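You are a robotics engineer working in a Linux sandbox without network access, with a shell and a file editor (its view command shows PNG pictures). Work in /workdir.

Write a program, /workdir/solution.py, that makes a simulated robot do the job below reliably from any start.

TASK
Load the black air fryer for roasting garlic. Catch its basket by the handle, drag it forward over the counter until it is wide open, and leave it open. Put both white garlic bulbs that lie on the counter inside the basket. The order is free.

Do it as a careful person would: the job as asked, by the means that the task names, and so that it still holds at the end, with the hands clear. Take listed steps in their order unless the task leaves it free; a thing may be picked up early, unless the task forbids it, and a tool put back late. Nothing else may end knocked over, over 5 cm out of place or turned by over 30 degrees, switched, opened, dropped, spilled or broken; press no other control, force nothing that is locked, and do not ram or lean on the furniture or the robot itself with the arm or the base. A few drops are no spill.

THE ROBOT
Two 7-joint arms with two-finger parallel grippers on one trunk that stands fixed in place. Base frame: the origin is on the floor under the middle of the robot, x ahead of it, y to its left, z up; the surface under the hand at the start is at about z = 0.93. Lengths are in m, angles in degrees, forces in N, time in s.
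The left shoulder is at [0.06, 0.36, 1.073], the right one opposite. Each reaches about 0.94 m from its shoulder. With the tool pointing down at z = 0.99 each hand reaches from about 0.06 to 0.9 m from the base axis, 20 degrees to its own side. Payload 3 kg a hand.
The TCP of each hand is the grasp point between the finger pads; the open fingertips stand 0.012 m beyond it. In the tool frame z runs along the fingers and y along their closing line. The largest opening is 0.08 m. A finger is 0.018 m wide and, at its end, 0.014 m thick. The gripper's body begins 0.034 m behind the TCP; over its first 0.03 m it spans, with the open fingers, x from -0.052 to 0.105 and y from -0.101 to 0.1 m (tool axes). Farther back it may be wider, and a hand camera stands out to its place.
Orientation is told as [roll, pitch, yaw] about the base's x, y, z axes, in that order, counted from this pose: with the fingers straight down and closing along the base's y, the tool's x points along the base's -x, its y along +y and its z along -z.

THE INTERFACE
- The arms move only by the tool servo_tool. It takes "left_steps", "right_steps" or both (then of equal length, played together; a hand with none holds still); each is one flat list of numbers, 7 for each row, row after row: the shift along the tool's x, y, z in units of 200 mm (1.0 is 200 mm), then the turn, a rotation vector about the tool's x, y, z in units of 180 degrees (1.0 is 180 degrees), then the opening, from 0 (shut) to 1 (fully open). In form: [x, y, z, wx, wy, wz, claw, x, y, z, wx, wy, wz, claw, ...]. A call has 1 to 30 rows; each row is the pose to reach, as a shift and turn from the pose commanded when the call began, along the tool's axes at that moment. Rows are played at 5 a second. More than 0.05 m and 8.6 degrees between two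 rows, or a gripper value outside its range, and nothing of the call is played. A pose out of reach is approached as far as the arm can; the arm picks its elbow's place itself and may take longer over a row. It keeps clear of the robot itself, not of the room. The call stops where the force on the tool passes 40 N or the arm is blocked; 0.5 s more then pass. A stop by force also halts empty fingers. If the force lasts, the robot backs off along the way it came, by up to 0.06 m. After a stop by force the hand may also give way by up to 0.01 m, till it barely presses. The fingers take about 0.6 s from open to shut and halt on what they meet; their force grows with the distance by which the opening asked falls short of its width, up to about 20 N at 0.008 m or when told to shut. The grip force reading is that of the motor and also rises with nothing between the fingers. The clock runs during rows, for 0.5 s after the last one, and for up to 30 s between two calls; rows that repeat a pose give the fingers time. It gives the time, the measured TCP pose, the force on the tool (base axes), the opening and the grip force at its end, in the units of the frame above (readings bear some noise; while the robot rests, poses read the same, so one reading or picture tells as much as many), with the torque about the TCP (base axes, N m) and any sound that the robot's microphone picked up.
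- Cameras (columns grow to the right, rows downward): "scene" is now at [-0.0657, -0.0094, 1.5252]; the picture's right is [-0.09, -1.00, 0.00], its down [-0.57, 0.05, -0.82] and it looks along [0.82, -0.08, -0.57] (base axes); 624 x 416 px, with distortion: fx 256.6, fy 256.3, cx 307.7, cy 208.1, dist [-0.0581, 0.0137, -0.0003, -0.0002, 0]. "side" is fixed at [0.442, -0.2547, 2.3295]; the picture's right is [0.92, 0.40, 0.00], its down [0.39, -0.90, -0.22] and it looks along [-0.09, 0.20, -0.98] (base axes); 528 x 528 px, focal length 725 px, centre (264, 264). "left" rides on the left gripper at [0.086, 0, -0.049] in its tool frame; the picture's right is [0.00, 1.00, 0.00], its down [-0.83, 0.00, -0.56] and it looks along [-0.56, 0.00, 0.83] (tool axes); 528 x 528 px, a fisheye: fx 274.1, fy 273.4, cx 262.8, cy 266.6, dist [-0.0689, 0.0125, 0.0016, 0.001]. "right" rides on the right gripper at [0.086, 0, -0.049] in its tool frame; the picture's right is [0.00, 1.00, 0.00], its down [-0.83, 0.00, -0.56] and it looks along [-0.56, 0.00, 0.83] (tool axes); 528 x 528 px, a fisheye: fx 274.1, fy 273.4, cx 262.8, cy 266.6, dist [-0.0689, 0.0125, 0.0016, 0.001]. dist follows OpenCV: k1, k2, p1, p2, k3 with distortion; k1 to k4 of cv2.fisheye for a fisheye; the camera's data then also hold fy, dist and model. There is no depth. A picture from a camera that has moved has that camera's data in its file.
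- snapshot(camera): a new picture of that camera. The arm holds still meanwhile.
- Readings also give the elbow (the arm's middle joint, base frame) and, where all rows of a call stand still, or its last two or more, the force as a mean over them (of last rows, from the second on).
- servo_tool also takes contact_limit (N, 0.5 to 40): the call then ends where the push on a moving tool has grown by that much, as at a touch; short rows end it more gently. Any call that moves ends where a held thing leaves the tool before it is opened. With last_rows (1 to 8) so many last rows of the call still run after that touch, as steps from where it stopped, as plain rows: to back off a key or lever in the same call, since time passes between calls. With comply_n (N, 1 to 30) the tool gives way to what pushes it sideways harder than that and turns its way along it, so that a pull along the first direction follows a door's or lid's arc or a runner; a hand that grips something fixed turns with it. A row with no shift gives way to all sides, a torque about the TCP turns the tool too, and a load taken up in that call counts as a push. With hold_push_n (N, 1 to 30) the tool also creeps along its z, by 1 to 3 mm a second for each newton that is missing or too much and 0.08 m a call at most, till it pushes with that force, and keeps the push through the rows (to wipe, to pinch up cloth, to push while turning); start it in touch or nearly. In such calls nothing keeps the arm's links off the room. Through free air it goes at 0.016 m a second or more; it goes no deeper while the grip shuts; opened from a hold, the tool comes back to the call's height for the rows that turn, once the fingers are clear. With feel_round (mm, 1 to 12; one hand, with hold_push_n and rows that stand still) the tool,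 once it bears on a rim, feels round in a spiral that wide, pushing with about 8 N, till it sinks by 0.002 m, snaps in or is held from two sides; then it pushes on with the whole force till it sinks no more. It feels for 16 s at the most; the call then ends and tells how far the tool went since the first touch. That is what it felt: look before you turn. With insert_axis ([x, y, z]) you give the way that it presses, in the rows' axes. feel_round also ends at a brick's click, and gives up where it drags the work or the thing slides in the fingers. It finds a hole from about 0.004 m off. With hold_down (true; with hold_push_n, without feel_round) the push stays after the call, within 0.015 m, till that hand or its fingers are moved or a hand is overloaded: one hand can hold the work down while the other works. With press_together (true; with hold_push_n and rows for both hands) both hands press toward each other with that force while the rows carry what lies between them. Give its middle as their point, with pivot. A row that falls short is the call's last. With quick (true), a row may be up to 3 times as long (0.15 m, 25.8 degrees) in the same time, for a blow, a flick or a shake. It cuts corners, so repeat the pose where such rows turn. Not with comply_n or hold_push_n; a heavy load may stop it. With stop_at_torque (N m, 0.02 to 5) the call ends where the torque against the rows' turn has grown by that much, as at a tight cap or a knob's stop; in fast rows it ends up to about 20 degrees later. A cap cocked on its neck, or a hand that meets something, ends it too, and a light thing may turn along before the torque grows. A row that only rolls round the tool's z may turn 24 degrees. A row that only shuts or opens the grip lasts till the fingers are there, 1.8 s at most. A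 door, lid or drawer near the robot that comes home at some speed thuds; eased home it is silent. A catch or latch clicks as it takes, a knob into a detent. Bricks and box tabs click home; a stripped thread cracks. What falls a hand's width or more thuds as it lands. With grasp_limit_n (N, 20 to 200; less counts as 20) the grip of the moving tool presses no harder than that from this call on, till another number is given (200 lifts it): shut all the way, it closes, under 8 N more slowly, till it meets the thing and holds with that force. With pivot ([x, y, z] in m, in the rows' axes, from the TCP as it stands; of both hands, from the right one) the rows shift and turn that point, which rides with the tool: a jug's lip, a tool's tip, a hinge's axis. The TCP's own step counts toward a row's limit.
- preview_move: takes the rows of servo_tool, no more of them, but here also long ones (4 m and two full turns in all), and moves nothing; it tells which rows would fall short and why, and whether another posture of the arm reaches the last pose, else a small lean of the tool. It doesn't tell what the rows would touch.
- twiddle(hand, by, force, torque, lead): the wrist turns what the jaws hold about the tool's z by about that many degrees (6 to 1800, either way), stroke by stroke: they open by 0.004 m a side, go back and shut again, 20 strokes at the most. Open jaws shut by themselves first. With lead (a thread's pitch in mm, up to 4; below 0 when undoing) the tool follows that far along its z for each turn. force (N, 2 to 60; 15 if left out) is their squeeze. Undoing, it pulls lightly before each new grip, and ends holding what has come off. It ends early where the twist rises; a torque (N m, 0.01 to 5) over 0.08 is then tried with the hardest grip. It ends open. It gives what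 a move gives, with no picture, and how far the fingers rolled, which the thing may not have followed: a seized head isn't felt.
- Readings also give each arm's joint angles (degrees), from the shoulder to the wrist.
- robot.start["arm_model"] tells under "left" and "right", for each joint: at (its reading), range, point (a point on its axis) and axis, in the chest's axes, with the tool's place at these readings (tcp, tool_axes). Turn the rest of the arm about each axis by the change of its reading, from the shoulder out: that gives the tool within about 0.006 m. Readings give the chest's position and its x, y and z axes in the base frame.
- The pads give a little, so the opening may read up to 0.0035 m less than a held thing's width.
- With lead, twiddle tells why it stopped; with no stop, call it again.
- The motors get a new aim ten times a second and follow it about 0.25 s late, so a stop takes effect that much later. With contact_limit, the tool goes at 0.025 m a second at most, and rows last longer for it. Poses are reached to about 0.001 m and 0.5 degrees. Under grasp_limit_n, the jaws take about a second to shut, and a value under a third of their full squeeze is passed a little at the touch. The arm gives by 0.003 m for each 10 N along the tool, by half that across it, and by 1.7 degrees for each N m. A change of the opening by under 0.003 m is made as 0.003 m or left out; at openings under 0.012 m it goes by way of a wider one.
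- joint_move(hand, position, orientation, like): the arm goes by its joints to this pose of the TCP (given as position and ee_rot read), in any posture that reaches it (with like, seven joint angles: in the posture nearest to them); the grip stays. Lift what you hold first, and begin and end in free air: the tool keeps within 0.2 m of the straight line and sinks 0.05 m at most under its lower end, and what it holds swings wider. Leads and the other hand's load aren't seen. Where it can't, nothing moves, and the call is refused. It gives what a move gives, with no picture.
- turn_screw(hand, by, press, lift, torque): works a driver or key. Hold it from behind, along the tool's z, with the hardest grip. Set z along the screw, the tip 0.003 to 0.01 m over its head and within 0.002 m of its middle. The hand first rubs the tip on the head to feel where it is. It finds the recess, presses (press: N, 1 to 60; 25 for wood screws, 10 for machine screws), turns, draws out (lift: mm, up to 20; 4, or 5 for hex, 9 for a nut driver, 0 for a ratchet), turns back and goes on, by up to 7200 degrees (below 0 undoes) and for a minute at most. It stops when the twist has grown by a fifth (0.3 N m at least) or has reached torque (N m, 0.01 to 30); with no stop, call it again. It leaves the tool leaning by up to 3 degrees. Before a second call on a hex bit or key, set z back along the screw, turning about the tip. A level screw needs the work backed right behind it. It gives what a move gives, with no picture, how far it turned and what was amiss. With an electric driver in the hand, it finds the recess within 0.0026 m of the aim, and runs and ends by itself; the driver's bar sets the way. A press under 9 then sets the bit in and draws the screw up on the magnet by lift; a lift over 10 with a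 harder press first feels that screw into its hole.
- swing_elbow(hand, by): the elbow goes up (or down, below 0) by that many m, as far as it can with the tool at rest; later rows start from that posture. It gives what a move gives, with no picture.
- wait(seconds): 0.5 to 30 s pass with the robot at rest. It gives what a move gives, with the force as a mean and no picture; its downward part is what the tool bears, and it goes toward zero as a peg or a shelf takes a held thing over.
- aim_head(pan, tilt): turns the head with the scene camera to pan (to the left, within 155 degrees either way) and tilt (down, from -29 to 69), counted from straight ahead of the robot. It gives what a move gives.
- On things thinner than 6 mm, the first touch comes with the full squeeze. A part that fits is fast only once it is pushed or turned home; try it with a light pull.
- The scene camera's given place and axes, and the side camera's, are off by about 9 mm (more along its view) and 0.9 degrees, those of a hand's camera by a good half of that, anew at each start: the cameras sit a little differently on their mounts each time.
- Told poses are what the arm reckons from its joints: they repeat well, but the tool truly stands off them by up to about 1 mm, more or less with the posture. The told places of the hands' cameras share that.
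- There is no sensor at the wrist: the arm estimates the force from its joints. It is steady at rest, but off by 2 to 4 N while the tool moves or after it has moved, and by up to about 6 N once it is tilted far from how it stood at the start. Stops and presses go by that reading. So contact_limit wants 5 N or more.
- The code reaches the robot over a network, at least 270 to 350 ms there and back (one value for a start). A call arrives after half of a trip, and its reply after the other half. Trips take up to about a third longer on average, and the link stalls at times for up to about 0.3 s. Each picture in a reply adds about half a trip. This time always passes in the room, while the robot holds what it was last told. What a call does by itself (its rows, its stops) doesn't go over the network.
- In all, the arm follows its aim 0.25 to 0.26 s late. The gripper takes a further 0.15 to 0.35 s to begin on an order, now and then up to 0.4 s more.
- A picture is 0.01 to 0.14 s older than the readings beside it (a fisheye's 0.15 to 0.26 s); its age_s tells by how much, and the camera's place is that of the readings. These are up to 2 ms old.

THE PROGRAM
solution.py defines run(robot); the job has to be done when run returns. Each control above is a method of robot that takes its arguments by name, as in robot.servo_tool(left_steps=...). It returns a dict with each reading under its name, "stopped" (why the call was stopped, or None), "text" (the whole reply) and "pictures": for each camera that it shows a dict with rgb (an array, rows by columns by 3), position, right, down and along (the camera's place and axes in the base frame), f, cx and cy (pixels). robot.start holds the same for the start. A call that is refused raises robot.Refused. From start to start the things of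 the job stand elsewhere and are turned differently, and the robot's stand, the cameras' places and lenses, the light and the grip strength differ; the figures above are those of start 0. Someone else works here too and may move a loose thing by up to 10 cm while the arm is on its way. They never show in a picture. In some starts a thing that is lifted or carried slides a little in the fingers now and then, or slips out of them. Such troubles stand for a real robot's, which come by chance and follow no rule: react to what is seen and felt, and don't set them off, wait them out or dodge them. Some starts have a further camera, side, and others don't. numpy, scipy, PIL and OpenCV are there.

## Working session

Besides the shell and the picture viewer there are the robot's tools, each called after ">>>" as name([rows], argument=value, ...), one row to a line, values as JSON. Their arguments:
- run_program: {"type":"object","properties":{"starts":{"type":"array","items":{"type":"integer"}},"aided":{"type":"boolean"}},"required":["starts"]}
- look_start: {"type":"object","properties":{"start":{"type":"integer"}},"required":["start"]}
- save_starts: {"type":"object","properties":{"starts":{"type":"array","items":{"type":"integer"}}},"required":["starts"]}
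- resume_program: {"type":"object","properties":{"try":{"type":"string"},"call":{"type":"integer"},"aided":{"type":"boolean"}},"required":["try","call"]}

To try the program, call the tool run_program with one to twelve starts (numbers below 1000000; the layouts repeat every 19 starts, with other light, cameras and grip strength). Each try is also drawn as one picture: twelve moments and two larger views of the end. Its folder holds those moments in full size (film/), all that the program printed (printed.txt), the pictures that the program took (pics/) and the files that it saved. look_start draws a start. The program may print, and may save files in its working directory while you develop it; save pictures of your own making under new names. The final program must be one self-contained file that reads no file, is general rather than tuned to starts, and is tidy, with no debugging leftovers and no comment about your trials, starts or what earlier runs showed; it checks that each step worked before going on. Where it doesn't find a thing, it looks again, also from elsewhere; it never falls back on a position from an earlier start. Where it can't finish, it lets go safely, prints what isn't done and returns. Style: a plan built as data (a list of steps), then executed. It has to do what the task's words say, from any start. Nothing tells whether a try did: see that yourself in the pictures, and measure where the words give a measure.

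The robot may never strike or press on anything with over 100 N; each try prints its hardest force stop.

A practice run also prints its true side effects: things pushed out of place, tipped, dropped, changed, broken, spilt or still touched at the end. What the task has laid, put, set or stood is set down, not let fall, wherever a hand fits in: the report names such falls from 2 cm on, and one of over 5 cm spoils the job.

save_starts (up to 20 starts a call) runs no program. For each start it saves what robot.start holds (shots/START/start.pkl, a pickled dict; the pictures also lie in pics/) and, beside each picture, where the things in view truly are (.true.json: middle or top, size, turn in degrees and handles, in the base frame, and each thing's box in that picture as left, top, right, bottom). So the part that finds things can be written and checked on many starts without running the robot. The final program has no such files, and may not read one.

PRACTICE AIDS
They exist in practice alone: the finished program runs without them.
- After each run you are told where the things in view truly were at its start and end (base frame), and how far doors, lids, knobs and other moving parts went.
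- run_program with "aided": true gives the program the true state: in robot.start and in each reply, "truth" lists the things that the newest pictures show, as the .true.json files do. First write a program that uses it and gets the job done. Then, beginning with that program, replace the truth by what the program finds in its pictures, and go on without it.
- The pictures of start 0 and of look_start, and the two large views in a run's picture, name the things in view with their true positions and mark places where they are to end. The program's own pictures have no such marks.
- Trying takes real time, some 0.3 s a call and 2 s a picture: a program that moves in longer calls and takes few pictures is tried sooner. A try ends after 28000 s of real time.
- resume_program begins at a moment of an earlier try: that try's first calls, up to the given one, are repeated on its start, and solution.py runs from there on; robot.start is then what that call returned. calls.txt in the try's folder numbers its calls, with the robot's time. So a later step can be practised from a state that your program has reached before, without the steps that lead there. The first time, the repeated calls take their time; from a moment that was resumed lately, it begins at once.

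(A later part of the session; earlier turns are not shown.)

>>> run_program(starts=[30,104,22], aided=true)

```text
start 30: the program ran to its end; ended at 762 s after 358 calls; force stops 0; side effects: garlic was dropped, not set down; garlic bulb was let fall 8 cm into its place; picture: runs/015_start30/film.png
truly, at the start (base frame, m): air fryer basket middle [0.717, 0.05, 1.018], slid to 0.0 (shut 0.0, open 0.195); garlic bulb middle [0.435, -0.181, 0.957], turned -171.0 degrees; garlic bulb middle [0.383, -0.353, 0.957], turned -49.0 degrees; air fryer temperature dial middle [0.648, 0.095, 1.16], turned to 0.0 degrees (shut 0.0, open 270.0); air fryer timer dial middle [0.648, 0.005, 1.16], turned to 0.0 degrees (shut 0.0, open 270.0); rice cooker lid middle [0.733, -0.33, 1.145], turned -90.0 degrees; microwave time dial middle [0.553, 0.342, 1.087], turned to -0.0 degrees (shut 0.0, open 330.0); rice cooker heat dial middle [0.603, -0.33, 0.982], turned to 210.0 degrees (shut 210.0, open 0.0); rice cooker middle [0.733, -0.33, 1.025], turned -90.0 degrees; microwave start button middle [0.562, 0.319, 0.979], slid to -0.0 (shut 0.0, open 0.002); microwave stop button middle [0.562, 0.363, 0.979], slid to -0.0 (shut 0.0, open 0.002); rice cooker plug middle [0.988, -0.18, 1.13], turned -90.0 degrees; empanada middle [0.445, -0.6, 0.941], turned 90.0 degrees; rice cooker cord middle [0.926, -0.216, 0.972]
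truly, at the end (base frame, m): air fryer basket middle [0.717, 0.05, 1.018], slid to 0.0 (shut 0.0, open 0.195); garlic bulb middle [0.507, -0.063, 0.947], turned 55.0 degrees; garlic bulb middle [0.383, -0.353, 0.957], turned -49.0 degrees; air fryer timer dial middle [0.648, 0.005, 1.16], turned to 0.0 degrees (shut 0.0, open 270.0); air fryer temperature dial middle [0.648, 0.095, 1.16], turned to 0.0 degrees (shut 0.0, open 270.0); microwave time dial middle [0.553, 0.342, 1.087], turned to -0.0 degrees (shut 0.0, open 330.0); rice cooker heat dial middle [0.603, -0.33, 0.982], turned to 210.0 degrees (shut 210.0, open 0.0); microwave door middle [0.578, 0.586, 1.081], turned to 0.0 degrees (shut 0.0, open 100.0); bread roll middle [0.43, 0.63, 0.953]; microwave stop button middle [0.562, 0.363, 0.979], slid to -0.0 (shut 0.0, open 0.002); microwave start button middle [0.562, 0.319, 0.979], slid to -0.0 (shut 0.0, open 0.002); rice cooker lid middle [0.733, -0.33, 1.145], turned -90.0 degrees; rice cooker middle [0.733, -0.33, 1.025], turned -90.0 degrees; bread roll middle [0.44, 0.74, 0.953]
truly, parts that move: air fryer basket slides from 0 (shut) to 195 (open) mm: 0 at the start, 0 to 0 on the way, 0 at the end; air fryer temperature dial turns from 0 (shut) to 270 (open) degrees: 0 at the start, 0 to 0 on the way, 0 at the end; air fryer timer dial turns from 0 (shut) to 270 (open) degrees: 0 at the start, 0 to 0 on the way, 0 at the end; microwave time dial turns from 0 (shut) to 330 (open) degrees: -0 at the start, -0 to -0 on the way, -0 at the end; rice cooker heat dial turns from 210 (shut) to 0 (open) degrees: 210 at the start, 210 to 210 on the way, 210 at the end; microwave start button slides from 0 (shut) to 2 (open) mm: -0 at the start, -0 to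 -0 on the way, -0 at the end; microwave stop button slides from 0 (shut) to 2 (open) mm: -0 at the start, -0 to -0 on the way, -0 at the end; microwave door turns from 0 (shut) to 100 (open) degrees: 0 at the start, 0 to 0 on the way, 0 at the end

start 104: the program ran to its end; ended at 650 s after 332 calls; force stops 0; side effects: garlic was dropped, not set down; garlic bulb was let fall 8 cm into its place; picture: runs/015_start104/film.png
truly, at the start (base frame, m): air fryer basket middle [0.717, 0.0, 1.018], slid to 0.0 (shut 0.0, open 0.195); garlic bulb middle [0.388, 0.303, 0.957], turned 153.0 degrees; garlic bulb middle [0.499, -0.203, 0.957], turned -167.0 degrees; microwave time dial middle [0.553, 0.292, 1.087], turned to -0.0 degrees (shut 0.0, open 330.0); air fryer temperature dial middle [0.648, 0.045, 1.16], turned to 0.0 degrees (shut 0.0, open 270.0); microwave start button middle [0.562, 0.27, 0.979], slid to -0.0 (shut 0.0, open 0.002); microwave stop button middle [0.562, 0.314, 0.979], slid to -0.0 (shut 0.0, open 0.002); air fryer timer dial middle [0.648, -0.045, 1.16], turned to 0.0 degrees (shut 0.0, open 270.0); rice cooker heat dial middle [0.603, -0.38, 0.982], turned to 210.0 degrees (shut 210.0, open 0.0); rice cooker lid middle [0.733, -0.38, 1.145], turned -90.0 degrees; microwave door middle [0.578, 0.536, 1.081], turned to 0.0 degrees (shut 0.0, open 100.0); rice cooker middle [0.733, -0.38, 1.025], turned -90.0 degrees; empanada middle [0.41, -0.5, 0.941], turned 90.0 degrees; microwave turntable middle [0.758, 0.528, 0.978], turned to 0.0 degrees (shut 0.0, open 90.0); bread roll middle [0.43, 0.58, 0.953]
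truly, at the end (base frame, m): air fryer basket middle [0.717, 0.0, 1.018], slid to 0.0 (shut 0.0, open 0.195); garlic bulb middle [0.388, 0.303, 0.957], turned 153.0 degrees; garlic bulb middle [0.474, -0.1, 0.947], turned -161.0 degrees; air fryer timer dial middle [0.648, -0.045, 1.16], turned to 0.0 degrees (shut 0.0, open 270.0); air fryer temperature dial middle [0.648, 0.045, 1.16], turned to 0.0 degrees (shut 0.0, open 270.0); microwave door middle [0.578, 0.536, 1.081], turned to 0.0 degrees (shut 0.0, open 100.0); bread roll middle [0.43, 0.58, 0.953]; microwave time dial middle [0.553, 0.292, 1.087], turned to -0.0 degrees (shut 0.0, open 330.0); rice cooker heat dial middle [0.603, -0.38, 0.982], turned to 210.0 degrees (shut 210.0, open 0.0); rice cooker lid middle [0.733, -0.38, 1.145], turned -90.0 degrees; microwave stop button middle [0.562, 0.314, 0.979], slid to -0.0 (shut 0.0, open 0.002); bread roll middle [0.44, 0.69, 0.953]; microwave start button middle [0.562, 0.27, 0.979], slid to -0.0 (shut 0.0, open 0.002); rice cooker middle [0.733, -0.38, 1.025], turned -90.0 degrees; empanada middle [0.41, -0.5, 0.941], turned 90.0 degrees
truly, parts that move: air fryer basket slides from 0 (shut) to 195 (open) mm: 0 at the start, 0 to 0 on the way, 0 at the end; microwave time dial turns from 0 (shut) to 330 (open) degrees: -0 at the start, -0 to -0 on the way, -0 at the end; air fryer temperature dial turns from 0 (shut) to 270 (open) degrees: 0 at the start, 0 to 0 on the way, 0 at the end; microwave start button slides from 0 (shut) to 2 (open) mm: -0 at the start, -0 to -0 on the way, -0 at the end; microwave stop button slides from 0 (shut) to 2 (open) mm: -0 at the start, -0 to -0 on the way, -0 at the end; air fryer timer dial turns from 0 (shut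) to 270 (open) degrees: 0 at the start, 0 to 0 on the way, 0 at the end; rice cooker heat dial turns from 210 (shut) to 0 (open) degrees: 210 at the start, 210 to 210 on the way, 210 at the end; microwave door turns from 0 (shut) to 100 (open) degrees: 0 at the start, 0 to 0 on the way, 0 at the end

start 22: the program ran to its end; ended at 730 s after 356 calls; force stops 0; side effects: garlic was dropped, not set down; garlic bulb was let fall 8 cm into its place; picture: runs/015_start22/film.png
truly, at the start (base frame, m): air fryer basket middle [0.717, 0.05, 1.018], slid to 0.0 (shut 0.0, open 0.195); garlic bulb middle [0.397, -0.076, 0.957], turned -103.0 degrees; garlic bulb middle [0.393, -0.244, 0.957], turned 62.0 degrees; rice cooker lid middle [0.733, -0.33, 1.145], turned -90.0 degrees; air fryer temperature dial middle [0.648, 0.095, 1.16], turned to 0.0 degrees (shut 0.0, open 270.0); air fryer timer dial middle [0.648, 0.005, 1.16], turned to 0.0 degrees (shut 0.0, open 270.0); microwave time dial middle [0.553, 0.342, 1.087], turned to -0.0 degrees (shut 0.0, open 330.0); rice cooker heat dial middle [0.603, -0.33, 0.982], turned to 210.0 degrees (shut 210.0, open 0.0); rice cooker middle [0.733, -0.33, 1.025], turned -90.0 degrees; microwave start button middle [0.562, 0.319, 0.979], slid to -0.0 (shut 0.0, open 0.002); microwave stop button middle [0.562, 0.363, 0.979], slid to -0.0 (shut 0.0, open 0.002); rice cooker plug middle [0.988, -0.18, 1.13], turned -90.0 degrees
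truly, at the end (base frame, m): air fryer basket middle [0.717, 0.05, 1.018], slid to 0.0 (shut 0.0, open 0.195); garlic bulb middle [0.494, -0.059, 0.947], turned -8.0 degrees; garlic bulb middle [0.393, -0.244, 0.957], turned 62.0 degrees; air fryer timer dial middle [0.648, 0.005, 1.16], turned to 0.0 degrees (shut 0.0, open 270.0); air fryer temperature dial middle [0.648, 0.095, 1.16], turned to 0.0 degrees (shut 0.0, open 270.0); microwave time dial middle [0.553, 0.342, 1.087], turned to -0.0 degrees (shut 0.0, open 330.0); rice cooker heat dial middle [0.603, -0.33, 0.982], turned to 210.0 degrees (shut 210.0, open 0.0); microwave door middle [0.578, 0.586, 1.081], turned to 0.0 degrees (shut 0.0, open 100.0); bread roll middle [0.43, 0.63, 0.953]; microwave stop button middle [0.562, 0.363, 0.979], slid to -0.0 (shut 0.0, open 0.002); microwave start button middle [0.562, 0.319, 0.979], slid to -0.0 (shut 0.0, open 0.002); rice cooker lid middle [0.733, -0.33, 1.145], turned -90.0 degrees; rice cooker middle [0.733, -0.33, 1.025], turned -90.0 degrees; bread roll middle [0.44, 0.74, 0.953]
truly, parts that move: air fryer basket slides from 0 (shut) to 195 (open) mm: 0 at the start, 0 to 0 on the way, 0 at the end; air fryer temperature dial turns from 0 (shut) to 270 (open) degrees: 0 at the start, 0 to 0 on the way, 0 at the end; air fryer timer dial turns from 0 (shut) to 270 (open) degrees: 0 at the start, 0 to 0 on the way, 0 at the end; microwave time dial turns from 0 (shut) to 330 (open) degrees: -0 at the start, -0 to -0 on the way, -0 at the end; rice cooker heat dial turns from 210 (shut) to 0 (open) degrees: 210 at the start, 210 to 210 on the way, 210 at the end; microwave start button slides from 0 (shut) to 2 (open) mm: -0 at the start, -0 to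 -0 on the way, -0 at the end; microwave stop button slides from 0 (shut) to 2 (open) mm: -0 at the start, -0 to -0 on the way, -0 at the end; microwave door turns from 0 (shut) to 100 (open) degrees: 0 at the start, 0 to 0 on the way, 0 at the end
```

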